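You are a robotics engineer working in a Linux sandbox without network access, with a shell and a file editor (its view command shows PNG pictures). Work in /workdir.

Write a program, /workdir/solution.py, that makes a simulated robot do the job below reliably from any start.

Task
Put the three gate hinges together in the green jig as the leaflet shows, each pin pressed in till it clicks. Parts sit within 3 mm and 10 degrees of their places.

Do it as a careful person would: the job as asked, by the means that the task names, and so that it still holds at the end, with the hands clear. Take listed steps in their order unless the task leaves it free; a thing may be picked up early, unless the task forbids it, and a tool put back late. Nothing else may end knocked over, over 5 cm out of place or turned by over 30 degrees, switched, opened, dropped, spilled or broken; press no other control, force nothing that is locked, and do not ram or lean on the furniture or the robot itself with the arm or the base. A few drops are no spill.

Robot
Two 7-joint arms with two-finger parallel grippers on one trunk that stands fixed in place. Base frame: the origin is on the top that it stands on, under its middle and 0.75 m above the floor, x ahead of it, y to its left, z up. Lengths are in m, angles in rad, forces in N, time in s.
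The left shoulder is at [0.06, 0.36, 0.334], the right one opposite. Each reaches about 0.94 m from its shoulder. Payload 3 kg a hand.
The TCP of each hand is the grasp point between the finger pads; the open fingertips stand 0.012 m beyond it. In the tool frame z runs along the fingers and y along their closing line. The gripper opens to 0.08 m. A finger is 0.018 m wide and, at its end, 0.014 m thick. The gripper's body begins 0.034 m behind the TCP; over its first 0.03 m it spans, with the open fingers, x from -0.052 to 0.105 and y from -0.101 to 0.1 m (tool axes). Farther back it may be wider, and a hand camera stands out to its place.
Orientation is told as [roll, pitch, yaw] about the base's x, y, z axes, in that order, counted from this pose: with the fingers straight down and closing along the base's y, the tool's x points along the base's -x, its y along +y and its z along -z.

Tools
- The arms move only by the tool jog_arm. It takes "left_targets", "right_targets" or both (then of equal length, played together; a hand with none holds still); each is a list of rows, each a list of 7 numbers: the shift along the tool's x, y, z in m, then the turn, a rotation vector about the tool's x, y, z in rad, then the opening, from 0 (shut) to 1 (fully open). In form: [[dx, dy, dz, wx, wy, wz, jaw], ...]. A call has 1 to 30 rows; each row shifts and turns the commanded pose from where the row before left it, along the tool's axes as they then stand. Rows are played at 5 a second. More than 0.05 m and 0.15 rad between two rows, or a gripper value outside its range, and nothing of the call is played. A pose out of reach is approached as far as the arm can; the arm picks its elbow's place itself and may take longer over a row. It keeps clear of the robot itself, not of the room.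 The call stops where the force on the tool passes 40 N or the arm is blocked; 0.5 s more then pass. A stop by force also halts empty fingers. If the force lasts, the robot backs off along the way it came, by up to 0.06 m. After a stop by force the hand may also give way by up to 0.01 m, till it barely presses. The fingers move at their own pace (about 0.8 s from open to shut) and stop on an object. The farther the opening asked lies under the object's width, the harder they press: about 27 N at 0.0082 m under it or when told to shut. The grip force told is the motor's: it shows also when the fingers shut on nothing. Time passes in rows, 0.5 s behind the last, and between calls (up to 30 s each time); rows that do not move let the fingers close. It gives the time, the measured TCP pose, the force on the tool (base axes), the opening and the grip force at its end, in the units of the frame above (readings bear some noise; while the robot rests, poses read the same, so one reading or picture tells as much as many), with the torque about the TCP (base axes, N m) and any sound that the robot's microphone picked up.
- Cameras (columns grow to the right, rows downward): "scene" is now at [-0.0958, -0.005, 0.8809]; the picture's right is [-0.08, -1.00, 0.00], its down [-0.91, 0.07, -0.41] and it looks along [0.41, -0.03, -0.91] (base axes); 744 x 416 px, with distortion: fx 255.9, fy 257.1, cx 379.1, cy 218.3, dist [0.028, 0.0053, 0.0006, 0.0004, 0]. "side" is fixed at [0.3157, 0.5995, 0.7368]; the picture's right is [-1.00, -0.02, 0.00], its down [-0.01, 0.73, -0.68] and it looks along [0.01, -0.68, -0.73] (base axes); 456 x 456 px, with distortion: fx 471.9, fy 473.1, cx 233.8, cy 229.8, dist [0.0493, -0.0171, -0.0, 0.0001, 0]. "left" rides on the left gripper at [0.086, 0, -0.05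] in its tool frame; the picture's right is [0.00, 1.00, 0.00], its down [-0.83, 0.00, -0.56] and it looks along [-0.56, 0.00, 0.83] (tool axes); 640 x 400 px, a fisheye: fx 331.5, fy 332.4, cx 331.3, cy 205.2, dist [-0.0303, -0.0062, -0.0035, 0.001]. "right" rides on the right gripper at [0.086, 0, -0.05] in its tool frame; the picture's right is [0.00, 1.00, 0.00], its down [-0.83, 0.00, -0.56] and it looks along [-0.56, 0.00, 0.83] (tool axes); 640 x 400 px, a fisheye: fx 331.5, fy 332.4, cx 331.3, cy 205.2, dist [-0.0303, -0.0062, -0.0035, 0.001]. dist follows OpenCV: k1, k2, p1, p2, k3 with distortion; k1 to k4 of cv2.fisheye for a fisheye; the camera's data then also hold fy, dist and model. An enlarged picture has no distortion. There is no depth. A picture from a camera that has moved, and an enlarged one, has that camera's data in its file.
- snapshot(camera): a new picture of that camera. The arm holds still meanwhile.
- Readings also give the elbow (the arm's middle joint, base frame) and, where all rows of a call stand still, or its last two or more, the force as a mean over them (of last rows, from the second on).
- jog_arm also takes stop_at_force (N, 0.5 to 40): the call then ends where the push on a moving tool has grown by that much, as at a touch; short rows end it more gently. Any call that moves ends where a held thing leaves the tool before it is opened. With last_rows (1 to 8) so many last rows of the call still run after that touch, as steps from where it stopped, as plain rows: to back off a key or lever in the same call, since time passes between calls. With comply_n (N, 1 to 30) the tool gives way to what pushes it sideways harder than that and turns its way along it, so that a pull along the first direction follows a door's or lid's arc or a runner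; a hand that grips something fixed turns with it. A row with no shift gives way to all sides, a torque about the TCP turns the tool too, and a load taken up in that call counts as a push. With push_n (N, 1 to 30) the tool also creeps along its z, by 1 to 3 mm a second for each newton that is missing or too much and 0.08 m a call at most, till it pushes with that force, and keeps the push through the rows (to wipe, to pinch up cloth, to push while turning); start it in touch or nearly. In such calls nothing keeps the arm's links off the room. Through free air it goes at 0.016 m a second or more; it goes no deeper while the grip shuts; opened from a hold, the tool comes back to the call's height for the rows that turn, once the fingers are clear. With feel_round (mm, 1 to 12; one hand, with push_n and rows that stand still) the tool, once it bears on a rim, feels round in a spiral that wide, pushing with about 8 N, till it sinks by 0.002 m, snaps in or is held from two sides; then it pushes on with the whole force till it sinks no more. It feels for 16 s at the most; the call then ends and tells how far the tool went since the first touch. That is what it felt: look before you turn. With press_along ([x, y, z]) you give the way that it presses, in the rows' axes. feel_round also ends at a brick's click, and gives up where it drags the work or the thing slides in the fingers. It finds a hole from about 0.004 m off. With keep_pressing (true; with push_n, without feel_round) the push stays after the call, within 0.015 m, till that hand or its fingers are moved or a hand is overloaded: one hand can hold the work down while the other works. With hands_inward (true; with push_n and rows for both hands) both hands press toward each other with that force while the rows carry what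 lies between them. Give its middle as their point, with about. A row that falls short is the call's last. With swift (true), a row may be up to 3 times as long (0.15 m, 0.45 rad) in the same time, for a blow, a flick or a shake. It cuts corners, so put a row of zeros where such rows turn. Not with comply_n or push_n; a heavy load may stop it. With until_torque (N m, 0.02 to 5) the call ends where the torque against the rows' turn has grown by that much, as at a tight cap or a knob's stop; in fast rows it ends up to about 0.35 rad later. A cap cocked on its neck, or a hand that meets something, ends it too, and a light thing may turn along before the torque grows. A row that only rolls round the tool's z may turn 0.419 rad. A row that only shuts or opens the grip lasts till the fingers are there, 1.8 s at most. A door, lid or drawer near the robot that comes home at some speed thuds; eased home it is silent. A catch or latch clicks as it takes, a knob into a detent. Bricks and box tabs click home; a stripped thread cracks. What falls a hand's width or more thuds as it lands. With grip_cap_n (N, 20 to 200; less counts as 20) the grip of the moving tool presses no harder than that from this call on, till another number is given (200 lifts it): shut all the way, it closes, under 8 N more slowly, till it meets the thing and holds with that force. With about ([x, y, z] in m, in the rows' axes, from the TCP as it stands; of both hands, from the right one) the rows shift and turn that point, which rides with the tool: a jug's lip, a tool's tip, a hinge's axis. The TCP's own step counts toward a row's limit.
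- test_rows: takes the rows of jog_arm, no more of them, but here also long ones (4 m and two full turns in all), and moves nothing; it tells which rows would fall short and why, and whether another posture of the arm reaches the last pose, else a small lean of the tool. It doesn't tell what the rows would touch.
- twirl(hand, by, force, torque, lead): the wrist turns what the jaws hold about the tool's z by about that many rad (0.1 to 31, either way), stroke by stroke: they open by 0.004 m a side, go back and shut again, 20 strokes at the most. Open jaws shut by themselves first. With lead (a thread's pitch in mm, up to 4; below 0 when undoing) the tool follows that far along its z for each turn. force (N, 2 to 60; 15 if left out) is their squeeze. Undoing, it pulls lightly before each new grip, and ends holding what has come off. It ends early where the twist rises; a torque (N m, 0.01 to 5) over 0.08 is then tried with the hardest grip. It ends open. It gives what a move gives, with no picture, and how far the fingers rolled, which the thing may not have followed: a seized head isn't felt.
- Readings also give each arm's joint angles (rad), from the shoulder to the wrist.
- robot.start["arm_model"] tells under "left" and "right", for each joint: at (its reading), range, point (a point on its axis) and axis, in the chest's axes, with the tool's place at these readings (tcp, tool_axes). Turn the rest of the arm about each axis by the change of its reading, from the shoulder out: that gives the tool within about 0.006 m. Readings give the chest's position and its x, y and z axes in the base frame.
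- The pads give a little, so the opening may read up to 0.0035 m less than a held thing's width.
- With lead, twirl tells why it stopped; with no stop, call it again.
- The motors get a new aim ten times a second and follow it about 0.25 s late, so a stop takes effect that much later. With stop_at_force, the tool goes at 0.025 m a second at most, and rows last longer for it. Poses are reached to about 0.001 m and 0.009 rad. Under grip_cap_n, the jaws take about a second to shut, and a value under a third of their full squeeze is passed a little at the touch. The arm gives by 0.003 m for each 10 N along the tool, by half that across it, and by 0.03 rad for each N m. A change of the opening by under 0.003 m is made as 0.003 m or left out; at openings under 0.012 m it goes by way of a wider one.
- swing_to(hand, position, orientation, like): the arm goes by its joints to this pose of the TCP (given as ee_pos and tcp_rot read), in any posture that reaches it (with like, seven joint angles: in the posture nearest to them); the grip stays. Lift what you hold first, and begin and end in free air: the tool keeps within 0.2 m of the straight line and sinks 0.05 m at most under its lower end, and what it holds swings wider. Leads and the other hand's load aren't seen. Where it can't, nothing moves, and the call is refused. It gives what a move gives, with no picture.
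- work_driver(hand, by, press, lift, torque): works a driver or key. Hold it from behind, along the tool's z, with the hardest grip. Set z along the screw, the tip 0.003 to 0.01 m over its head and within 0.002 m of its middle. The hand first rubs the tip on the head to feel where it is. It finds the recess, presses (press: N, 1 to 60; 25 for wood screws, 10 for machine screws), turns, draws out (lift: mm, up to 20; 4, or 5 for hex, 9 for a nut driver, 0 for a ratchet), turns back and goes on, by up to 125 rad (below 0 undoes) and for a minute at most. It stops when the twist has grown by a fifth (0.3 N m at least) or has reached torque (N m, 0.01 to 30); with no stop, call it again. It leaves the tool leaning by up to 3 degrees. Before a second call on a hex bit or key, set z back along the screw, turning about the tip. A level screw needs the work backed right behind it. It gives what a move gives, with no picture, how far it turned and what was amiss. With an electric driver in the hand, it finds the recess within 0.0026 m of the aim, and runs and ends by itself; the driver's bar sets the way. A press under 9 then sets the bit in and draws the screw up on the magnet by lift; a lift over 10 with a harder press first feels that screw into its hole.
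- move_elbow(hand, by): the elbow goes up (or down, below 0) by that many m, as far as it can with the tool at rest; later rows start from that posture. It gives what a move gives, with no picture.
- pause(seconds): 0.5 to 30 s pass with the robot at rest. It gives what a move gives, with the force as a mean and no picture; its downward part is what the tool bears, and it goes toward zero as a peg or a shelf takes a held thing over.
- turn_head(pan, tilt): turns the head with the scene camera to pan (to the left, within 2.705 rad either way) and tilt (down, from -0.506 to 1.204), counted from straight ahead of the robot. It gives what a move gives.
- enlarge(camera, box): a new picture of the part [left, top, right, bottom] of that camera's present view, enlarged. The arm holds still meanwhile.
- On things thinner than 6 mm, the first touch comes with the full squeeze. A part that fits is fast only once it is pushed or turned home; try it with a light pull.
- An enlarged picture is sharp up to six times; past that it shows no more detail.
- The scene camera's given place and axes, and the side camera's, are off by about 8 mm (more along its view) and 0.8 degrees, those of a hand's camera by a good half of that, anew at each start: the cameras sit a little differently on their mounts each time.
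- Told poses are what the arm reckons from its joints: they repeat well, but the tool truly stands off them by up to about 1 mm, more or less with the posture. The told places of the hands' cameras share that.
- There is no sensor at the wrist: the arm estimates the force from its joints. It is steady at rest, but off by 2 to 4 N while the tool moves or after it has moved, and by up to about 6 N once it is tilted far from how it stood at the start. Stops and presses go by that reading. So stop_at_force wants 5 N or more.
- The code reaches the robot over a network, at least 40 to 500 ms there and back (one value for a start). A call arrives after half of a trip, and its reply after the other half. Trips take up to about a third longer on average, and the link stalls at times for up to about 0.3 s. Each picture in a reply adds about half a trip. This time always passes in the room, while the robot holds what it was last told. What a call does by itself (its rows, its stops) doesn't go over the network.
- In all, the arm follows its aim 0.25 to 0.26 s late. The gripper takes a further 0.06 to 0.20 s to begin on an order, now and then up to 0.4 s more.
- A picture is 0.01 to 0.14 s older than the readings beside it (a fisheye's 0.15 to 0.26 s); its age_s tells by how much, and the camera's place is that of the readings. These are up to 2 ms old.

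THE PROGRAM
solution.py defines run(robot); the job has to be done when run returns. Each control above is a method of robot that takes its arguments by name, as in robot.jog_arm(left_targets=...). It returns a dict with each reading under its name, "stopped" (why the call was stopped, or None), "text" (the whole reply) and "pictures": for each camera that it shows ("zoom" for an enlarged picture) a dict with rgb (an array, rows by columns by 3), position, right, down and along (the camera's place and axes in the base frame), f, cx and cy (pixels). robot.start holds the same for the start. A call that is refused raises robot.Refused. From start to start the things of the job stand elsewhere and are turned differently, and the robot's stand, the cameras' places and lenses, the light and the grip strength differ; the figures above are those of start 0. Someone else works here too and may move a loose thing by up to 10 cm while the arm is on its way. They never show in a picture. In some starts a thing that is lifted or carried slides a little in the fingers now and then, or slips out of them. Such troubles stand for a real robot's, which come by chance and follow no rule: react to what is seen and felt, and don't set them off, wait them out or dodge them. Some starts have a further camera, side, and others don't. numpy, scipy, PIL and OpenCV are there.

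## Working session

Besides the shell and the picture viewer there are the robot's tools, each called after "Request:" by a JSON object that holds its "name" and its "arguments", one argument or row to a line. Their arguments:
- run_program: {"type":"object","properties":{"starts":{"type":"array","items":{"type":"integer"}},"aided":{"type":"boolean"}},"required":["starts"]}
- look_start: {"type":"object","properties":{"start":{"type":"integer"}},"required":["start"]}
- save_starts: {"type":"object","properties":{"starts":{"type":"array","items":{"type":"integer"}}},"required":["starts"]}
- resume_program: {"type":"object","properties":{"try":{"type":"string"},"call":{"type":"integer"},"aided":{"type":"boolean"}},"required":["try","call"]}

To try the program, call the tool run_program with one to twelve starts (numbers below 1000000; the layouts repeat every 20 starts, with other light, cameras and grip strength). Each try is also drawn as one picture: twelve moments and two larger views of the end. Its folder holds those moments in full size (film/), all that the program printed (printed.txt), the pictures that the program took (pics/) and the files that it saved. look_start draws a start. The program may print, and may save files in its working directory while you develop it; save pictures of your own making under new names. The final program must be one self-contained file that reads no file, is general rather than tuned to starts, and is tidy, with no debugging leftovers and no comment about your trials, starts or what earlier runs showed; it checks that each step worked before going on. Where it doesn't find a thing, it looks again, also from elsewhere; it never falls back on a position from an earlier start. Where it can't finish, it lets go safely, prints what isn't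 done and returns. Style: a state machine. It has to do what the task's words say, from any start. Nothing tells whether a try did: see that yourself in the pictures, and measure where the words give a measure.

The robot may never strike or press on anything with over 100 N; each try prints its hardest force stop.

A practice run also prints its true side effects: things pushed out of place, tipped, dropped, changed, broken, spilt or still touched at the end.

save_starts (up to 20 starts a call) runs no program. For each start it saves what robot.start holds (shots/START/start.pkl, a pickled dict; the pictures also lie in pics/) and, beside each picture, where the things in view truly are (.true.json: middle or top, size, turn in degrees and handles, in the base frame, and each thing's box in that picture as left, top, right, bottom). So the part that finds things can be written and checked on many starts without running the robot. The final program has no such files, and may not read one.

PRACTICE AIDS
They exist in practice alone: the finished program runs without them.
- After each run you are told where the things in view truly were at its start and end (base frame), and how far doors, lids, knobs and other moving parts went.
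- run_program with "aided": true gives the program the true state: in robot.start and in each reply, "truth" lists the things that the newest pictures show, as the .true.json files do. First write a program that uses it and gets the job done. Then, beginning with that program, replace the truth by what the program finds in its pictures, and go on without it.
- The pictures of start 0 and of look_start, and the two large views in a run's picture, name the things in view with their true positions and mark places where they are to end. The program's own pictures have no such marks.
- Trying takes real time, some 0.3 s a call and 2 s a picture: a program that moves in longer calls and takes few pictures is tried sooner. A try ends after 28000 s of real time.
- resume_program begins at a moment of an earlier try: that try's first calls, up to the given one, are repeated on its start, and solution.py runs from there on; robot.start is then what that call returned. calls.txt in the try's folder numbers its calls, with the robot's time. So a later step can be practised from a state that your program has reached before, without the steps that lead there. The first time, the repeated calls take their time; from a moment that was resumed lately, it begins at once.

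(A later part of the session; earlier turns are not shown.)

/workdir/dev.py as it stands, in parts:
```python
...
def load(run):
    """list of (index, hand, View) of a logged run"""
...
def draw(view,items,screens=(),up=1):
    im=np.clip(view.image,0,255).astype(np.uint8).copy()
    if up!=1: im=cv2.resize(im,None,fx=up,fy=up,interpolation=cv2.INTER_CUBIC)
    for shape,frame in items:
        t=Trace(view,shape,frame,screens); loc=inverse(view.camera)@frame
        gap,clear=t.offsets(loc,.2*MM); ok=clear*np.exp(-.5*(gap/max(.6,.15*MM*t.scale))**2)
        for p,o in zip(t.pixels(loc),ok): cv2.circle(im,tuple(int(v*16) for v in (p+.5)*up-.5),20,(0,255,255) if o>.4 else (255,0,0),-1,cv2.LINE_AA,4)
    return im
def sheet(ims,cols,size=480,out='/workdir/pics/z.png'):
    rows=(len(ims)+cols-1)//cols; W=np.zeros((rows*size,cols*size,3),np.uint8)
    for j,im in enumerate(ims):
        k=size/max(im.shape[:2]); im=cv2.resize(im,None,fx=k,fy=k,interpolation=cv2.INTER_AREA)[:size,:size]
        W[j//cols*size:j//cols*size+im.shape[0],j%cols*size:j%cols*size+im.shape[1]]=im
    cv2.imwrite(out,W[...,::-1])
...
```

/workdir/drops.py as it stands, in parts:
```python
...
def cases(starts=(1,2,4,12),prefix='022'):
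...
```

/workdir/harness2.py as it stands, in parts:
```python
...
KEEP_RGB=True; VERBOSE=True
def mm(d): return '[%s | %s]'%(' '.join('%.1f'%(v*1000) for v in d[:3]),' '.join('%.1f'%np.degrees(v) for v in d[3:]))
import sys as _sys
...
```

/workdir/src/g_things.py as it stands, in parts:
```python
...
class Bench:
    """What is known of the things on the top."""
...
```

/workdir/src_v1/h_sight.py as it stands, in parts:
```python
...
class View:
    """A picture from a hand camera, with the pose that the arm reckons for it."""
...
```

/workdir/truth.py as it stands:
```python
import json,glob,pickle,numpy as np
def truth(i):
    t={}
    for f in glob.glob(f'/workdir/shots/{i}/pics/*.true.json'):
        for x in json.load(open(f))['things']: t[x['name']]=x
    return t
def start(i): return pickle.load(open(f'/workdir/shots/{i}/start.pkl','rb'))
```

```bash
cd /workdir && cat dev.py; ls runs/023_start66/pics | sed -n '1,5p'; sed -n 262,280p runs/023_start69/printed.txt | cut -c1-230; awk '/===== small washer/{f=1} f{print} /===== medium washer/{if(f)exit}' runs/023_start63/printed.txt | grep -v swing_to | cut -c1-200
```

```text
import glob,pickle,time
for f in sorted(glob.glob('/workdir/src/[a-i]_*.py')): exec(compile(open(f).read(),f,'exec'))
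exec(open('/workdir/devlib.py').read())
from truth import truth,start
np.set_printoptions(precision=3,suppress=True,linewidth=200)
def load(run):
    """list of (index, hand, View) of a logged run"""
    L=pickle.load(open(f'/workdir/runs/{run}/log.pkl','rb'))
    class R: start=L[0][2]
    rig=Rig(R); told={h:inverse(rig.tool(h))@camera_pose(R.start['pictures'][h]) for h in HANDS}; out=[]
    for i,(n,k,r) in enumerate(L[1:],1):
        if 'left_ee_pos' in r: rig.reading=r
        if k.get('camera') in HANDS:
            h=k['camera']; p=dict(list(r['pictures'].values())[0]); p['rgb']=p['rgb'] if p['rgb'].ndim==3 else cv2.imdecode(p['rgb'],1); v=View(p,told[h],told[h],rig.opening(h)); v.hand=h; v.i=i; out.append(v)
    return out,told,L
def draw(view,items,screens=(),up=1):
    im=np.clip(view.image,0,255).astype(np.uint8).copy()
    if up!=1: im=cv2.resize(im,None,fx=up,fy=up,interpolation=cv2.INTER_CUBIC)
    for shape,frame in items:
        t=Trace(view,shape,frame,screens); loc=inverse(view.camera)@frame
        gap,clear=t.offsets(loc,.2*MM); ok=clear*np.exp(-.5*(gap/max(.6,.15*MM*t.scale))**2)
        for p,o in zip(t.pixels(loc),ok): cv2.circle(im,tuple(int(v*16) for v in (p+.5)*up-.5),20,(0,255,255) if o>.4 else (255,0,0),-1,cv2.LINE_AA,4)
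    return im
def sheet(ims,cols,size=480,out='/workdir/pics/z.png'):
    rows=(len(ims)+cols-1)//cols; W=np.zeros((rows*size,cols*size,3),np.uint8)
    for j,im in enumerate(ims):
        k=size/max(im.shape[:2]); im=cv2.resize(im,None,fx=k,fy=k,interpolation=cv2.INTER_AREA)[:size,:size]
        W[j//cols*size:j//cols*size+im.shape[0],j%cols*size:j%cols*size+im.shape[1]]=im
    cv2.imwrite(out,W[...,::-1])
def parts_of(hand,q,other):
    fr=link_frames(hand,q); P=ball_places(fr,BALL_LINK,BALLS); r=BALLS[:,3]; a,b=SELF_PAIRS
    d=np.linalg.norm(P[:,a]-P[:,b],axis=2)-r[a]-r[b]; k=np.unravel_index(d.argmin(),d.shape)
    out='self %.0f (%d-%d @%d)'%(d.min()*1e3,BALL_LINK[a[k[1]]],BALL_LINK[b[k[1]]],k[0])
    O=ball_places(link_frames(OTHER[hand],other),BALL_LINK,BALLS)[0]; d=np.linalg.norm(P[:,:,None]-O,axis=3)-r[:,None]-r; k=np.unravel_index(d.argmin(),d.shape)
    out+=' arms %.0f (%d-%d @%d)'%(d.min()*1e3,BALL_LINK[k[1]],BALL_LINK[k[2]],k[0])
    for j,bx in enumerate(FIXTURES):
        g=np.array([box_gaps(P[:,BALL_LINK==l],r[BALL_LINK==l],[bx]) for l in range(1,9)]); k=np.unravel_index(g.argmin(),g.shape); k=(k[0]+1,k[1]); out+=' fix%d %.0f (%d @%d)'%(j,g.min()*1e3,k[0],k[1])
    out+=' joint %.2f'%joint_room(np.atleast_2d(q)).min()+' low %.0f'%(1e3*(P[:,MOVING,2]-r[MOVING]).min())
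    return out
import re
def loadcal(run):
    V,told,L=load(run); txt=open(f'/workdir/runs/{run}/printed.txt').read(); M={}
    for h in HANDS:
        m=re.search(r'# mount %s \[([^\]]*)\]'%h,txt); d=np.array([float(x) for x in m.group(1).replace('|',' ').split()])
        M[h]=told[h]@nudged(np.eye(4),np.r_[d[:3]*MM,np.radians(d[3:])])
    for v in V: v.told=v.mount; v.mount=M[v.hand]
    t={}
    for n,k,r in L[:60]:
        for x in r.get('truth',[]): t.setdefault(x['name'],x)
    return V,t,L
000_left.json
000_left.png
000_right.json
000_right.png
000_scene.json
  [222] 281s swing_to l  p[0.2369, 0.0317, 0.136] r[0.017, 0.003, -0.529] F[-0.4, -0.2, 0.6] w0.0152 dq 0.05 
  [224] 282s pause l {'seconds': 0.5} p[0.2369, 0.0313, 0.136] r[0.017, 0.003, -0.529] F[-0.4, 0.0, 0.5] w0.0152 
# see_held [-0.1 0.0 0.0 | -0.0 0.0 0.0] q 0.79
# see_socket [0.1 -0.3 -0.2 | -0.0 0.0 -0.0] q 0.62
# see_seat [-0.0 -0.3 0.1 | 0.0 -0.0 0.1] q 0.65
-- insert
  [227] 284s jog_arm l  p[0.2368, 0.0313, 0.1203] r[0.017, 0.003, -0.529] F[0.5, -0.5, 0.5] w0.0152 
  [228] 287s jog_arm l {'stop_at_force': 10} p[0.2373, 0.0309, 0.0984] r[0.017, 0.003, -0.529] F[-0.9, 0.0, -1.9] w0.0152 stopped in row 12 (left hand): the force on the tool changed by as much as was asked
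# miss [0.1 -0.0 6.2 | 0.1 -0.0 -0.0] True
  [229] 290s jog_arm l {'push_n': 16} p[0.2376, 0.0305, 0.0973] r[0.019, 0.005, -0.529] F[-3.1, 4.1, 14.9] w0.0152 
  [230] 292s jog_arm l {'push_n': 22} p[0.2378, 0.0304, 0.0941] r[0.017, 0.004, -0.527] F[-3.8, 6.7, 18.8] w0.0152 
  [231] 293s jog_arm l {'push_n': 28} p[0.238, 0.0303, 0.0924] r[0.016, 0.002, -0.527] F[0.1, 1.4, 0.6] w0.0152 heard: snap | stopped in row 3 (left hand): the force on the tool passed its limit at 43 N (the readings are from afte
-- release
  [232] 294s jog_arm l  p[0.238, 0.0303, 0.0923] r[0.016, 0.002, -0.527] F[1.0, 1.2, 0.1] w0.0262 
  [233] 295s jog_arm l  p[0.2371, 0.0307, 0.1358] r[0.016, 0.002, -0.527] F[-0.7, 0.1, 0.3] w0.0262 
-- check
# see_socket [-0.3 0.0 -0.5 | -0.1 0.0 0.0] q 0.53
# see_in_jig [0.1 -0.6 0.1 | 0.6 0.3 -0.0] q 0.83
# note large pin [0.1 -0.6 0.1 | 0.6 0.3 0.0] True
===== small washer [ 0.2345 -0.4096  0.02  ] -0
# grip ('left', 1) cost 1.03 slack 10
  [269] 395s jog_arm l  p[0.2728, -0.347, 0.0776] r[-0.005, -0.166, -3.065] F[0.0, -2.2, -1.0] w0.035 
  [273] 399s pause l {'seconds': 0.5} p[0.2353, -0.4095, 0.0797] r[0.0, -0.141, -2.616] F[-0.3, -1.3, -0.1] w0.035 
# see_lying [-1.7 1.2 -0.1 | 0.0 -0.1 0.0] q 0.92
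# see_lying [-2.0 -0.2 0.2 | -0.0 -0.1 0.0] q 0.25
# see_lying [0.1 0.1 0.0 | 0.0 0.0 -0.0] q 0.25
-- grasp
  [275] 403s jog_arm l {'stop_at_force': 8} p[0.2332, -0.4073, 0.0302] r[0.0, -0.141, -2.618] F[0.8, -1.5, -0.3] w0.035 
# miss [-0.5 0.6 0.3 | -0.0 0.1 -0.0] True
# see_lying [-0.0 0.1 0.2 | -0.0 0.1 -0.0] q 0.79
# see_lying [-0.7 0.0 0.4 | 0.1 -0.3 -0.0] q 0.29
# see_lying [-0.2 -0.1 0.1 | 0.0 -0.1 0.0] q 0.17
  [277] 405s jog_arm l  p[0.234, -0.4073, 0.0307] r[0.0, -0.141, -2.616] F[1.4, -2.7, -0.2] w0.0198 
  [278] 407s jog_arm l  p[0.2332, -0.4076, 0.0806] r[-0.002, -0.141, -2.616] F[0.8, 0.0, -0.9] w0.0198 
# see_held [-0.0 0.1 -0.2 | -0.1 0.2 0.0] q 0.41
-- carry
  [283] 414s pause l {'seconds': 0.5} p[0.1825, -0.0809, 0.1162] r[-0.002, -0.134, -2.19] F[0.7, -3.1, 0.2] w0.0198 
# see_held [0.1 0.7 0.2 | -0.1 -0.1 0.0] q 0.60
# see_socket [-0.1 -0.0 -0.1 | 0.0 0.0 0.0] q 0.66
# see_seat [0.2 -0.2 -0.1 | 0.2 0.1 0.0] q 0.78
-- insert
  [286] 416s jog_arm l  p[0.1819, -0.0824, 0.1002] r[-0.002, -0.134, -2.183] F[-0.1, -0.8, -0.4] w0.0198 
  [287] 418s jog_arm l {'stop_at_force': 10} p[0.1833, -0.0821, 0.0928] r[-0.002, -0.134, -2.181] F[1.1, -1.4, -0.8] w0.0194 stopped in row 8 (left hand): the force on the tool changed by as much as w
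  [288] 420s jog_arm l {'stop_at_force': 14} p[0.1827, -0.0823, 0.0894] r[0.002, -0.136, -2.192] F[0.6, -1.6, 1.8] w0.0194 stopped in row 5 (left hand): the force on the tool changed by as much as was
# miss [0.1 -0.1 25.4 | -0.2 -0.2 -0.3] True
-- release
  [289] 421s jog_arm l  p[0.1823, -0.0822, 0.0895] r[0.002, -0.136, -2.192] F[-0.1, -1.9, 0.9] w0.0315 
  [290] 422s jog_arm l  p[0.1821, -0.0815, 0.1157] r[-0.003, -0.138, -2.183] F[-0.3, -0.8, 1.2] w0.0315 
-- check
# see_socket [0.1 -0.2 0.1 | 0.0 0.0 0.0] q 0.79
# see_in_jig [0.8 0.8 -4.2 | -0.1 0.1 0.0] q 0.65
# note small washer [0.8 0.8 -4.2 | -0.1 0.1 -0.0] False
The small washer does not sit as it should.
===== small washer [ 0.1832 -0.0812  0.0497] 85
# grip ('left', 0) cost 0.69 slack 9
  [292] 428s jog_arm l  p[0.1822, -0.0818, 0.1158] r[-0.003, -0.138, -2.183] F[-0.5, -0.5, 1.0] w0.0353 
  [295] 431s pause l {'seconds': 0.5} p[0.1834, -0.0816, 0.1123] r[-0.002, -0.005, -1.923] F[-0.4, -1.7, 0.7] w0.0353 
# see_lying [0.1 -0.3 -0.2 | 0.1 -0.0 -0.0] q 0.67
# see_lying [-0.4 -0.8 0.1 | 0.1 -0.0 -0.0] q 0.23
# see_lying [1.7 0.5 -0.1 | -0.1 0.0 0.0] q 0.21
-- grasp
  [297] 435s jog_arm l {'stop_at_force': 8} p[0.1834, -0.081, 0.0625] r[-0.002, 0.004, -1.924] F[0.1, -2.5, 0.3] w0.0353 
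# miss [0.2 0.5 0.2 | 0.3 0.0 0.0] True
# see_lying [-0.1 0.2 -0.3 | 0.1 -0.1 -0.0] q 0.64
# see_lying [-0.1 -0.3 0.2 | 0.0 -0.0 0.0] q 0.24
# see_lying [0.3 -0.2 0.1 | 0.0 -0.0 -0.0] q 0.13
  [299] 437s jog_arm l  p[0.1834, -0.081, 0.0627] r[0.0, 0.002, -1.924] F[-0.1, -2.7, 0.4] w0.0201 
  [300] 439s jog_arm l  p[0.183, -0.0807, 0.1123] r[-0.002, 0.002, -1.924] F[1.2, -2.3, -2.8] w0.0201 
# see_held [-0.0 -0.1 -0.2 | -0.2 0.1 0.0] q 0.52
-- carry
  [304] 442s pause l {'seconds': 0.5} p[0.1826, -0.0813, 0.1191] r[0.0, 0.002, -1.924] F[0.7, -2.5, -2.5] w0.0201 
# see_held [-0.1 -0.1 -0.1 | -0.2 0.1 0.0] q 0.53
# see_socket [0.0 0.1 -0.0 | 0.0 0.0 -0.0] q 0.50
# see_seat [0.1 0.0 -0.2 | -0.0 0.0 0.0] q 0.12
-- insert
  [307] 444s jog_arm l  p[0.1826, -0.0818, 0.1033] r[-0.002, 0.011, -1.922] F[0.4, -0.6, -1.1] w0.0201 
  [308] 447s jog_arm l {'stop_at_force': 10} p[0.183, -0.081, 0.0708] r[-0.002, 0.01, -1.923] F[0.2, 0.0, -1.1] w0.0201 
# miss [0.3 0.5 3.4 | -0.0 0.0 0.1] True
-- release
  [309] 448s jog_arm l  p[0.1831, -0.081, 0.0709] r[0.0, 0.01, -1.923] F[0.2, 0.3, 0.7] w0.0312 
  [310] 450s jog_arm l  p[0.1823, -0.0816, 0.1193] r[-0.009, 0.016, -1.923] F[-0.4, -2.2, -0.2] w0.0312 
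-- check
# see_socket [-0.2 -0.1 0.3 | -0.0 0.0 -0.0] q 0.68
# see_in_jig [0.5 0.8 -3.6 | -0.1 0.0 0.0] q 0.63
# note small washer [0.5 0.8 -3.6 | -0.1 0.0 -0.0] False
The small washer does not sit as it should.
===== small washer [ 0.1829 -0.0811  0.0504] 85
# grip ('left', 0) cost 0.52 slack 11
  [312] 453s jog_arm l  p[0.1823, -0.0816, 0.1194] r[-0.009, 0.018, -1.923] F[0.1, -1.9, -0.4] w0.0353 
  [315] 455s pause l {'seconds': 0.5} p[0.1828, -0.081, 0.1135] r[0.0, 0.002, -1.923] F[-0.5, -1.3, 0.0] w0.0353 
# see_lying [0.2 -0.0 -0.1 | 0.1 -0.0 0.0] q 0.62
# see_lying [-1.4 0.2 0.0 | 0.0 -0.0 0.0] q 0.24
# see_lying [1.7 0.0 -0.0 | -0.0 0.0 -0.0] q 0.22
-- grasp
  [317] 458s jog_arm l {'stop_at_force': 8} p[0.1833, -0.0819, 0.0628] r[0.0, 0.002, -1.923] F[-0.2, -0.4, 1.0] w0.0353 
# miss [0.2 -0.8 -0.2 | 0.1 -0.0 0.1] True
# see_lying [-0.1 0.1 -0.2 | 0.1 -0.1 0.0] q 0.58
# see_lying [0.1 -0.4 0.2 | 0.0 -0.0 -0.0] q 0.23
# see_lying [-0.1 0.1 0.0 | 0.0 -0.0 0.0] q 0.09
  [319] 460s jog_arm l  p[0.1833, -0.0818, 0.063] r[0.0, 0.002, -1.923] F[0.1, -0.5, 0.8] w0.0201 
  [320] 462s jog_arm l  p[0.1832, -0.0807, 0.1125] r[-0.002, 0.002, -1.923] F[0.8, -2.5, -2.2] w0.0201 
# see_held [0.2 -0.2 -0.6 | 0.0 0.1 0.0] q 0.47
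-- carry
  [324] 465s pause l {'seconds': 0.5} p[0.1826, -0.0825, 0.1195] r[0.0, 0.0, -1.923] F[0.3, -1.8, -1.9] w0.0201 
# see_held [0.1 0.0 0.1 | -0.1 0.1 0.0] q 0.50
# see_socket [-0.1 -0.2 0.0 | -0.0 0.0 0.0] q 0.49
# see_seat [-0.0 0.1 -0.3 | -0.0 -0.0 0.0] q 0.09
-- insert
  [327] 468s jog_arm l  p[0.1824, -0.0834, 0.1033] r[0.0, 0.0, -1.923] F[0.3, -1.9, 0.3] w0.0201 
  [328] 471s jog_arm l {'stop_at_force': 10} p[0.182, -0.0821, 0.0698] r[0.0, 0.002, -1.925] F[0.6, -1.1, -0.8] w0.0201 
# miss [-0.2 0.9 2.5 | 0.0 0.1 -0.1] True
-- release
  [329] 472s jog_arm l  p[0.182, -0.0822, 0.0698] r[0.0, 0.002, -1.925] F[-0.2, -1.0, 0.9] w0.0312 
  [330] 474s jog_arm l  p[0.1824, -0.0829, 0.1197] r[0.0, 0.002, -1.925] F[-1.2, -0.8, -1.3] w0.0312 
-- check
# see_socket [-0.2 -0.3 -0.2 | 0.0 0.0 0.0] q 0.70
# see_in_jig [0.2 0.1 0.2 | -0.1 0.1 0.0] q 0.78
# note small washer [0.2 0.1 0.2 | -0.1 0.1 -0.0] True
===== medium washer [ 0.2255 -0.29    0.02  ] 0
```

```bash
cd /workdir && cat > v1.py <<'E'
import sys
exec(open('dev.py').read())
# usage: v1.py run:i,i,i run:i
ims=[]
for a in sys.argv[1:]:
    run,idx=a.split(':'); V,_,L=load(run)
    for i in map(int,idx.split(',')):
        v=min(V,key=lambda v:abs(v.i-i)); im=np.clip(v.image,0,255).astype(np.uint8).copy(); cv2.putText(im,'%s %d'%(run[-7:],v.i),(5,25),0,.8,(255,255,0),2); ims.append(im)
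sheet(ims,min(4,len(ims)),400)
E
python3 v1.py 023_start66:234,237,242,243,252,262 023_start63:291,311
```

```text
(no output)
```

View /workdir/pics/z.png

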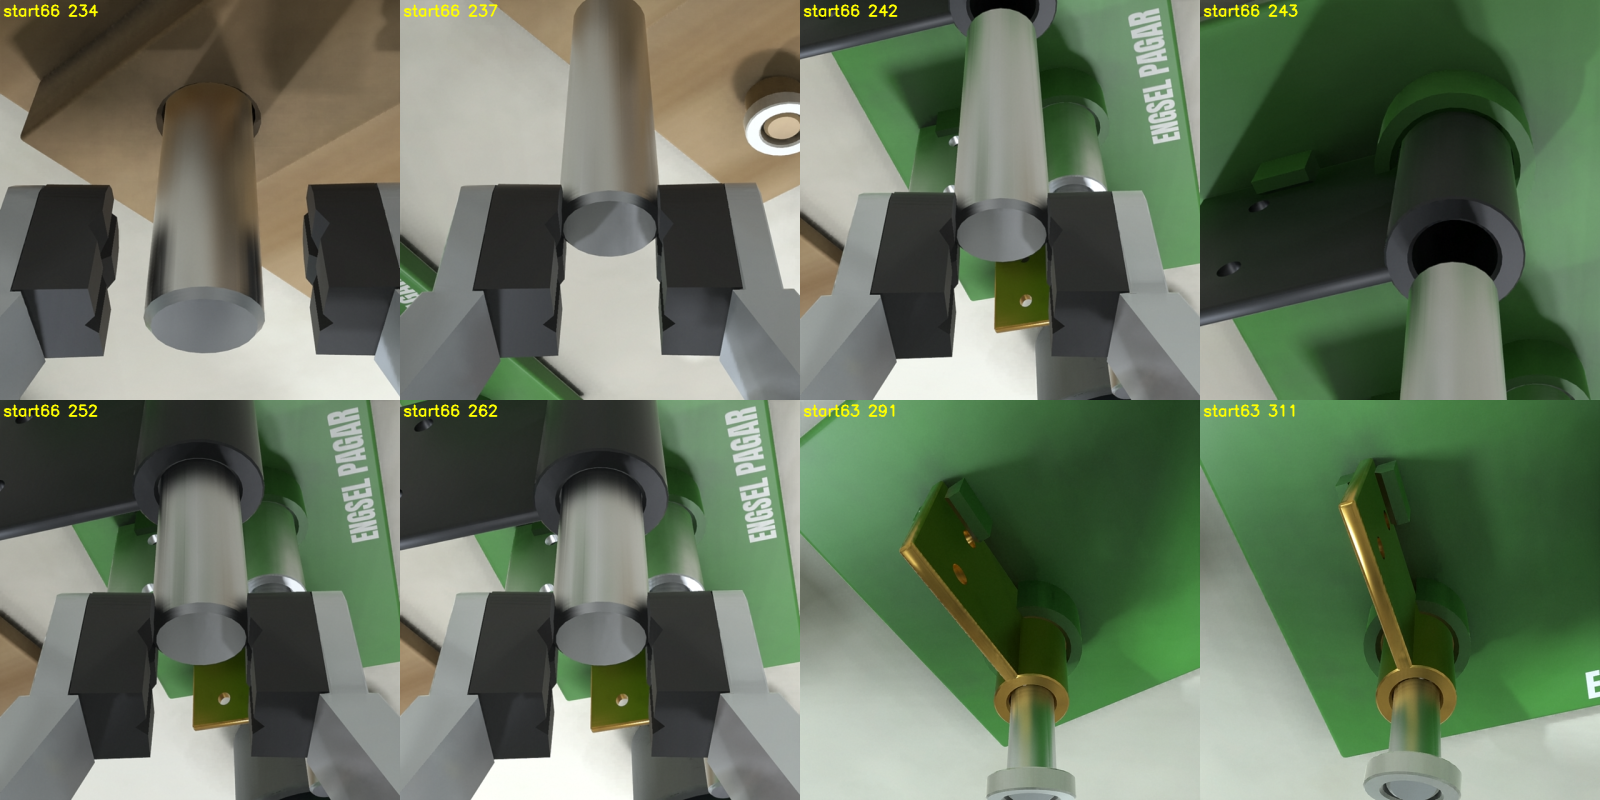

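```bash
cd /workdir && cat scan.py; python3 - <<'E'
import glob,re
import numpy as np
qs={}
for f in sorted(glob.glob('runs/*/printed.txt')):
    part=None
    for l in open(f):
        if l.startswith('====='): part=' '.join(l.split('[')[0].split()[1:])
        m=re.match(r'# see_held \[([^\]]*)\] q ([\d.]+)',l)
        if m:
            d=[float(x) for x in m.group(1).replace('|',' ').split()]; q=float(m.group(2))
            qs.setdefault(part.split(' ',1)[1],[]).append(q)
            if max(map(abs,d[:3]))>1.5 or max(map(abs,d[3:]))>3 or q<.4: print(f[5:-12],part,d,q)
        if 'slipped' in l or 'left the tool' in l or 'not in the hand' in l: print(f[5:-12],part,l[:150].strip())
for k,v in qs.items(): print(k,len(v),np.percentile(v,[1,5,25,50,75]).round(2))
E
```

```text
import pickle,sys,numpy as np
for run in sys.argv[1:]:
    L=pickle.load(open(f'{run}/log.pkl','rb')); last={}; t=0; print('==',run, list(L[0][2]['pictures']))
    for i,(n,k,r) in enumerate(L):
        t=r.get('time_s',t)
        if r.get('stopped') and 'left the tool' in r['stopped']: print('  SLIP',i,t,n)
        for x in r.get('truth',[]):
            c=np.array(x['centre']); nm=x['name']
            if nm in last:
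                d=c-last[nm][0]
                if (np.linalg.norm(d[:2])>.004 and abs(d[2])<.003 and x['foot_top_z'][0]<.03) : print('  ',i,'%.0fs'%t,nm,last[nm],'->',c,x['yaw'],x['tilt'])
            last[nm]=(c,x['yaw'],i)
016_start5 medium lower leaf [96] 114s jog_arm r  p[0.2308, 0.3202, 0.1023] r[0.0, 0.002, -3.138] F[-1.4, -0.6, 0.2] w0.0 stopped in row 6 (right hand): the held thing left the
016_start7 small lower leaf [72] 102s swing_to r  p[0.3185, -0.0679, 0.0839] r[-0.004, -0.002, 0.115] F[-1.3, -0.8, 0.5] w0.0 dq 0.20 stopped (right hand): the held thing left
016_start7 small lower leaf # stopped (right hand): the held thing left the tool; the commanded pose is now the measured one
016_start9 small lower leaf [69] 95s jog_arm r  p[0.2125, 0.1706, 0.0946] r[0.0, 0.0, 3.07] F[-1.6, -0.3, 0.8] w0.0 stopped in row 6 (right hand): the held thing left the tool
016_start9 small pin [155] 207s jog_arm l  p[0.2834, -0.2883, 0.1027] r[-0.004, -0.009, -1.361] F[0.0, 0.6, 1.0] w0.0 stopped in row 6 (left hand): the held thing left t
018_start40 medium washer [-0.1, 0.1, -0.2, 0.0, 0.0, -0.0] 0.33
018_start40 medium washer [-0.0, 0.0, 0.4, 0.1, 0.0, -0.0] 0.29
018_start59 medium washer [0.1, 0.3, 1.7, 0.1, -0.1, 0.0] 0.37
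022_start12 large lower leaf [-0.2, 0.2, -0.5, -0.3, 0.2, 0.5] 0.32
022_start2 large lower leaf [0.4, 0.0, -0.3, -0.2, -0.7, 1.0] 0.24
022_start2 large lower leaf [-0.1, 1.9, -0.4, 0.1, 0.4, -0.5] 0.61
023_start63 medium lower leaf [-0.0, 0.2, 1.3, -0.3, 0.0, 1.1] 0.24
023_start66 large lower leaf [0.3, 0.4, -0.7, 0.0, 0.2, 5.4] 0.68
023_start66 large pin [0.5, -0.6, -2.6, 1.4, 1.0, 0.0] 0.3
023_start66 large pin [-0.2, 0.2, -0.0, 0.1, 0.1, 0.0] 0.38
023_start66 large pin [0.1, -0.1, 0.3, 0.2, 0.4, -0.0] 0.33
023_start66 large pin [-0.2, -0.0, 0.3, -0.3, -0.6, 0.0] 0.34
023_start74 large washer [0.0, -0.2, 0.1, -0.0, -0.1, -0.0] 0.29
023_start75 large washer [0.0, -0.1, -0.1, 0.1, -0.1, -0.0] 0.26
023_start77 medium washer [0.0, -0.1, -0.1, 0.0, -0.0, -0.0] 0.36
023_start77 medium washer [0.0, -0.0, 0.2, 0.0, -0.0, -0.0] 0.35
023_start78 large washer [-0.5, 0.5, -6.7, -0.5, -0.5, 0.0] 0.63
023_start78 large upper leaf [349] 493s jog_arm l  p[0.3935, 0.1893, 0.0973] r[0.005, 0.0, -0.012] F[0.4, 0.1, -4.1] w0.0159 stopped in row 5 (left hand): the held thing left th
023_start78 large upper leaf grasp: the part slipped out of the fingers
lower leaf 87 [0.24 0.45 0.59 0.63 0.66]
pin 86 [0.33 0.42 0.71 0.76 0.78]
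washer 81 [0.28 0.35 0.61 0.68 0.76]
upper leaf 74 [0.48 0.55 0.62 0.67 0.72]
```

```bash
cd /workdir && awk '/===== large washer/{f=1} f{print} /===== small upper/{if(f)exit}' runs/023_start78/printed.txt | cut -c1-200; awk '/===== large upper/{f=1} f{print} /-- carry/{if(f)exit}' runs/023_start78/printed.txt | cut -c1-250; for r in 023_start74 023_start75 023_start63 022_start2 023_start77; do grep -B2 -A2 -E "see_held.*q 0\.(2|3[0-6])" runs/$r/printed.txt | cut -c1-100; done
```

```text
===== large washer [ 0.2215 -0.3459  0.02  ] 0
# grip ('left', 3) cost 0.79 slack 15
  [273] 390s jog_arm l  p[0.2806, 0.0295, 0.1218] r[0.002, -0.279, 2.277] F[0.0, 0.4, -1.6] w0.0408 
  [274] 392s swing_to l  p[0.2563, -0.1811, 0.1488] r[0.072, -0.155, 2.216] F[1.2, 1.3, -1.1] w0.0408 dq 0.01 
  [275] 394s swing_to l  p[0.2237, -0.3463, 0.0789] r[-0.004, -0.281, 2.882] F[0.3, 1.3, 0.0] w0.0408 dq 0.01 
  [277] 395s pause l {'seconds': 0.5} p[0.2237, -0.3463, 0.0792] r[-0.002, -0.281, 2.88] F[0.3, 1.3, 0.2] w0.0408 
# see_lying [0.1 -0.0 -0.1 | -0.0 0.1 0.0] q 0.90
-- grasp
  [279] 398s jog_arm l {'stop_at_force': 8} p[0.2231, -0.3462, 0.03] r[-0.004, -0.281, 2.88] F[-0.2, 0.3, -0.8] w0.0408 
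# miss [-0.5 0.3 0.4 | 0.2 0.0 -0.1] True
# see_lying [-0.1 0.1 0.2 | -0.0 0.1 0.0] q 0.72
  [281] 400s jog_arm l  p[0.2233, -0.3462, 0.03] r[0.007, -0.279, 2.876] F[0.1, 1.0, -0.6] w0.0254 
  [282] 402s jog_arm l  p[0.2236, -0.3471, 0.0803] r[-0.002, -0.279, 2.88] F[1.4, 1.9, -3.0] w0.0254 
# see_held [-0.2 0.1 -0.1 | 0.3 -0.0 -0.1] q 0.61
-- carry
  [284] 406s swing_to l  p[0.3594, -0.0692, 0.221] r[-0.093, 0.002, 3.06] F[-0.2, -1.0, -2.6] w0.0248 dq 0.04 
  [285] 408s swing_to l  p[0.1993, 0.0589, 0.1294] r[0.003, -0.276, 2.358] F[-0.3, 1.0, -0.8] w0.0246 dq 0.13 
  [287] 409s pause l {'seconds': 0.5} p[0.1997, 0.0586, 0.1295] r[0.003, -0.276, 2.361] F[-0.3, 0.9, -0.7] w0.0246 
# see_held [-0.5 0.5 -6.7 | -0.5 -0.5 0.0] q 0.63
# see_socket [0.1 0.2 0.1 | 0.0 0.0 -0.0] q 0.62
# see_seat [-0.0 -0.1 -0.5 | 0.3 -0.0 -0.0] q 0.76
-- insert
  [290] 411s jog_arm l  p[0.1999, 0.0566, 0.121] r[-0.007, -0.295, 2.363] F[0.9, 0.6, 1.7] w0.0246 
  [291] 414s jog_arm l {'stop_at_force': 10} p[0.2003, 0.0571, 0.0876] r[0.002, -0.29, 2.361] F[2.2, 1.0, -0.3] w0.0246 
# miss [0.3 -0.2 2.8 | -0.2 0.0 -0.1] True
-- release
  [292] 415s jog_arm l  p[0.2003, 0.0571, 0.0876] r[0.002, -0.288, 2.361] F[2.3, 0.9, -0.3] w0.0367 
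  [293] 417s jog_arm l  p[0.1999, 0.0572, 0.1376] r[0.0, -0.297, 2.37] F[-0.6, 1.0, -1.8] w0.0367 
-- check
# see_socket [-0.1 0.2 -0.0 | 0.0 -0.0 -0.0] q 0.62
# see_in_jig [0.1 -0.5 -0.4 | 0.1 -0.0 0.0] q 0.75
# note large washer [0.1 -0.5 -0.4 | 0.1 -0.0 -0.0] True
===== small upper leaf [0.3953 0.3288 0.011 ] 179
===== large upper leaf [0.3936 0.1888 0.011 ] 179
# grip ('left', 0) cost 0.15 slack 47
  [340] 481s jog_arm l  p[0.2786, 0.0291, 0.1572] r[-0.007, 0.001, -2.431] F[-0.7, 1.0, -4.2] w0.0405 
  [341] 483s swing_to l  p[0.3303, 0.0875, 0.1734] r[-0.026, -0.002, -1.196] F[-0.7, 1.5, -2.9] w0.0405 dq 0.02 
  [342] 485s swing_to l  p[0.3935, 0.1889, 0.1124] r[-0.004, 0.002, -0.019] F[1.6, -2.5, -2.2] w0.0405 dq 0.17 
  [344] 487s pause l {'seconds': 0.5} p[0.3934, 0.1888, 0.1125] r[-0.004, 0.002, -0.021] F[1.7, -2.5, -2.2] w0.0405 
# see_lying [-0.2 -0.0 -0.3 | -0.0 -0.0 0.1] q 0.55
-- grasp
  [346] 490s jog_arm l {'stop_at_force': 8} p[0.3935, 0.1888, 0.061] r[0.005, 0.0, -0.012] F[1.5, -0.3, -2.3] w0.0405 
# miss [0.2 0.0 -0.7 | 0.3 -0.0 0.2] True
# see_lying [0.1 -0.3 0.1 | 0.0 0.0 0.1] q 0.53
  [348] 492s jog_arm l  p[0.3933, 0.1889, 0.061] r[0.005, 0.0, -0.012] F[0.8, -0.2, -1.5] w0.027 
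  [349] 493s jog_arm l  p[0.3935, 0.1893, 0.0973] r[0.005, 0.0, -0.012] F[0.4, 0.1, -4.1] w0.0159 stopped in row 5 (left hand): the held thing left the tool
grasp: the part slipped out of the fingers
-- back_off
  [350] 494s jog_arm l  p[0.3935, 0.1892, 0.0973] r[0.005, 0.0, -0.012] F[-0.3, 0.3, -2.1] w0.0297 
  [351] 496s jog_arm l  p[0.3929, 0.1895, 0.1499] r[0.005, 0.0, -0.012] F[0.2, 0.5, -4.2] w0.0297 
-- search
  [352] 498s swing_to l  p[0.4481, 0.2375, 0.2294] r[0.0, 0.435, 0.098] F[0.7, 1.7, -1.4] w0.0297 dq 0.22 
  [354] 499s pause l {'seconds': 0.5} p[0.4475, 0.2375, 0.2289] r[0.0, 0.433, 0.098] F[1.5, 1.5, -0.8] w0.0297 
  [361] 504s swing_to l  p[0.4469, 0.1361, 0.2287] r[-0.002, 0.433, -0.304] F[-0.6, 3.9, -0.5] w0.0297 dq 0.15 
  [363] 505s pause l {'seconds': 0.5} p[0.4468, 0.136, 0.2286] r[0.0, 0.433, -0.304] F[-0.4, 3.9, -0.7] w0.0297 
# note large upper leaf [190.7 129.4 -62.0 | -0.0 -0.0 104.8] False
===== large upper leaf [0.3888 0.1888 0.011 ] 175
# grip ('left', 0) cost 0.13 slack 44
  [370] 512s jog_arm l  p[0.4469, 0.136, 0.2286] r[0.0, 0.433, -0.304] F[-0.5, 4.0, -0.6] w0.0408 
  [371] 515s swing_to l  p[0.3888, 0.1888, 0.1122] r[0.003, -0.002, -0.086] F[2.0, 1.4, -2.1] w0.0408 dq 0.04 
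  [373] 516s pause l {'seconds': 0.5} p[0.3887, 0.1888, 0.1121] r[0.005, 0.0, -0.086] F[1.9, 1.5, -2.1] w0.0408 
# see_lying [0.2 0.2 -0.4 | -0.0 -0.0 -0.2] q 0.50
-- grasp
  [375] 519s jog_arm l {'stop_at_force': 8} p[0.3894, 0.1888, 0.0611] r[-0.003, 0.002, -0.086] F[-2.3, 0.9, -1.9] w0.0408 
# miss [0.4 -0.2 -0.4 | -0.2 0.1 0.1] True
# see_lying [0.3 -0.1 0.1 | 0.0 0.0 0.2] q 0.49
  [377] 521s jog_arm l  p[0.3893, 0.1889, 0.0613] r[-0.003, 0.0, -0.086] F[-2.5, 0.9, -1.0] w0.027 
  [378] 523s jog_arm l  p[0.3886, 0.189, 0.1113] r[-0.003, 0.0, -0.086] F[0.9, -0.6, -4.2] w0.027 
# see_held [-0.1 -0.1 -0.2 | -0.1 -0.2 -0.2] q 0.65
-- carry
  [289] 418s jog_arm l  p[0.2489, -0.2946, 0.0305] r[0.0, 0.005, 2.879] F[-0.3, 1.3, 1.6] w0.0258 
  [290] 420s jog_arm l  p[0.2485, -0.2944, 0.0795] r[-0.002, 0.005, 2.878] F[1.2, 1.4, -1.6] w0.0258
# see_held [0.0 -0.2 0.1 | -0.0 -0.1 -0.0] q 0.29
# see_held [-0.5 -0.9 -0.4 | -0.0 0.5 0.0] q 0.78
-- carry
  [296] 373s jog_arm l  p[0.2472, -0.3008, 0.0291] r[-0.002, 0.001, -2.093] F[-0.8, 0.3, 1.5] w0.025
  [297] 375s jog_arm l  p[0.2477, -0.3007, 0.0792] r[-0.002, 0.001, -2.093] F[-0.6, -0.3, -0.9] w0.0
# see_held [0.0 -0.1 -0.1 | 0.1 -0.1 -0.0] q 0.26
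# see_held [1.0 -0.3 0.0 | -0.3 0.2 0.0] q 0.72
-- carry
  [151] 215s jog_arm r  p[0.2227, 0.249, 0.0507] r[0.002, -0.007, 2.782] F[-0.4, -1.3, -0.2] w0.0239
  [152] 217s jog_arm r  p[0.223, 0.2482, 0.1006] r[0.002, -0.007, 2.782] F[-2.2, -1.8, -0.8] w0.0239
# see_held [-0.0 0.2 1.3 | -0.3 0.0 1.1] q 0.24
# see_held [0.2 1.5 1.3 | -0.1 0.2 -0.6] q 0.63
-- carry
  [472] 495s jog_arm r  p[0.221, 0.2597, 0.0586] r[-0.002, 0.0, 3.03] F[0.6, -0.6, 0.4] w0.0256 
  [473] 497s jog_arm r  p[0.2206, 0.2588, 0.1083] r[-0.002, -0.001, 3.028] F[0.6, -0.4, -3.7] w0.025
# see_held [0.4 0.0 -0.3 | -0.2 -0.7 1.0] q 0.24
# see_held [-0.1 1.9 -0.4 | 0.1 0.4 -0.5] q 0.61
  [476] 501s swing_to r  p[0.3807, 0.0432, 0.1206] r[-0.005, -0.002, 2.247] F[-0.9, 0.3, -4.0] w0.02
  [264] 399s jog_arm l  p[0.2155, -0.2497, 0.0297] r[-0.001, 0.002, -1.833] F[-2.2, 0.1, -0.3] w0.02
  [265] 401s jog_arm l  p[0.215, -0.2498, 0.0799] r[0.0, 0.0, -1.833] F[-3.0, -0.6, -1.3] w0.0225 
# see_held [0.0 -0.1 -0.1 | 0.0 -0.0 -0.0] q 0.36
-- carry
  [267] 404s swing_to l  p[0.2514, -0.0981, 0.147] r[0.057, -0.021, -1.714] F[-0.9, -0.9, -1.3] w0.0
  [268] 405s swing_to l  p[0.281, -0.0242, 0.1229] r[-0.002, 0.002, -1.482] F[-0.7, -0.7, -0.9] w0.0
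  [270] 406s pause l {'seconds': 0.5} p[0.2808, -0.0247, 0.1229] r[-0.002, 0.002, -1.483] F[-0.7, -0
# see_held [0.0 -0.0 0.2 | 0.0 -0.0 -0.0] q 0.35
# see_socket [-0.2 -0.2 0.2 | -0.0 -0.0 -0.0] q 0.67
# see_seat [-0.1 0.0 -0.0 | -0.0 0.0 -0.0] q 0.86
```

```bash
cd /workdir && cat > replay.py <<'E'
"""replay a logged run offline with the solution that ran; dump the see_held cases"""
import sys,pickle,cv2,numpy as np,io,contextlib
run=sys.argv[1]
import glob
src=''.join(open(f).read() for f in sorted(glob.glob((sys.argv[2] if len(sys.argv)>2 else 'src')+'/[a-k]_*.py')))
G={}; exec(compile(src,'sol','exec'),G)
L=pickle.load(open(f'runs/{run}/log.pkl','rb'))
class Fake:
    class Refused(Exception): pass
    start=L[0][2]; n=0
    def __getattr__(s,name):
        def g(**k):
            s.n+=1
            if s.n>=len(L) or L[s.n][0]!=name: raise SystemExit(f'diverged at {s.n} {name}')
            r=dict(L[s.n][2])
            if 'refused' in r: raise s.Refused(r['refused'])
            r['pictures']={c:{**p,'rgb':cv2.imdecode(p['rgb'],1)} for c,p in r['pictures'].items()}
            return r
        return g
fake=Fake(); cases=[]; job=G['Job'](fake); _loc=G['locate']
def loc(views,shape,frame,spreads,*a,**k):
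    f,q=_loc(views,shape,frame,spreads,*a,**k); who=sys._getframe(1).f_code.co_name
    if who in('see_held','see_in_jig','see_seat','see_lying'):
        v=views[0]; p=sys._getframe(1).f_locals.get('other') if who=='see_lying' else sys._getframe(1).f_locals['part']
        cases.append(dict(run=run,who=who,n=fake.n,part=(p.kind,p.size),view=dict(v.__dict__,image=v.image.astype(np.uint8)),frame=frame,found=f,q=q,spreads=spreads,
            jig=sys._getframe(1).f_locals.get('jig',job.bench.jig),held=job.held,grip=job.grip and job.grip.width,frames=[(x.frame,x.seated) for x in job.bench.parts]))
    return f,q
G['locate']=loc
try: job.run()
finally: pickle.dump(cases,open(f'cases/{run}.pkl','wb')); print(run,len(cases),fake.n,len(L))
E
mkdir -p cases; cp -r src src_v2; time (for r in 63 66 69 74 75 77 78 79; do echo 023_start$r; done | OMP_NUM_THREADS=1 xargs -P2 -I{} timeout 270 python3 replay.py {} 2>&1 | grep -v "^[a-zT]" | tail -20)
```

```text
All three hinges are together.
023_start63 117 452 453
All three hinges are together.
023_start69 96 382 383
All three hinges are together.
023_start74 97 378 379
All three hinges are together.
023_start75 97 497 498
All three hinges are together.
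023_start77 96 377 378
All three hinges are together.
023_start78 98 397 398
All three hinges are together.
023_start79 96 400 401
real	9m24.089s
user	17m24.393s
sys	0m9.695s
```

```bash
cd /workdir && sed -i "s/^L=pickle.load(open(f'runs\/{run}\/log.pkl','rb'))/L=pickle.load(open(f'runs\/{run}\/log.pkl','rb'))[:int(__import__('os').environ.get('UPTO',9999))]/" replay.py && UPTO=280 python3 replay.py 023_start66 2>&1 | tail -2
cat > cases.py <<'E'
exec(open('/workdir/dev.py').read())
PARTS={(p.kind,p.size):p for p in Bench().parts}
def cases(who,pat='*'):
    out=[]
    for f in sorted(glob.glob(f'/workdir/cases/{pat}.pkl')):
        for c in pickle.load(open(f,'rb')):
            if c['who']==who:
                v=View.__new__(View); v.__dict__.update(c['view']); v.image=v.image.astype(np.float32) if v.image.ndim==3 else cv2.imdecode(v.image,1).astype(np.float32); c['view']=v; c['p']=PARTS[c['part']]; out.append(c)
    return out
def mm(d): return '[%s | %s]'%(' '.join('%.1f'%(v*1000) for v in d[:3]),' '.join('%.1f'%np.degrees(v) for v in d[3:]))
def label(im,t): cv2.putText(im,t,(5,25),0,.8,(255,255,0),2); return im
E
cat > t50.py <<'E'
exec(open('cases.py').read())
C=cases('see_held'); ims=[]
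for run,n in (('66',155),('66',161),('66',170),('63',279),('63',284),('77',266),('78',283),('78',288)):
    c=[c for c in C if c['run'].endswith(run) and c['n']==n][0]
    ims.append(label(draw(c['view'],[(c['p'].shape,c['found'])]),'%s %d q%.2f'%(run,n,c['q'])))
sheet(ims,4,400)
E
python3 t50.py
```

```text
023_start66 51 280 280
diverged at 280 swing_to
```

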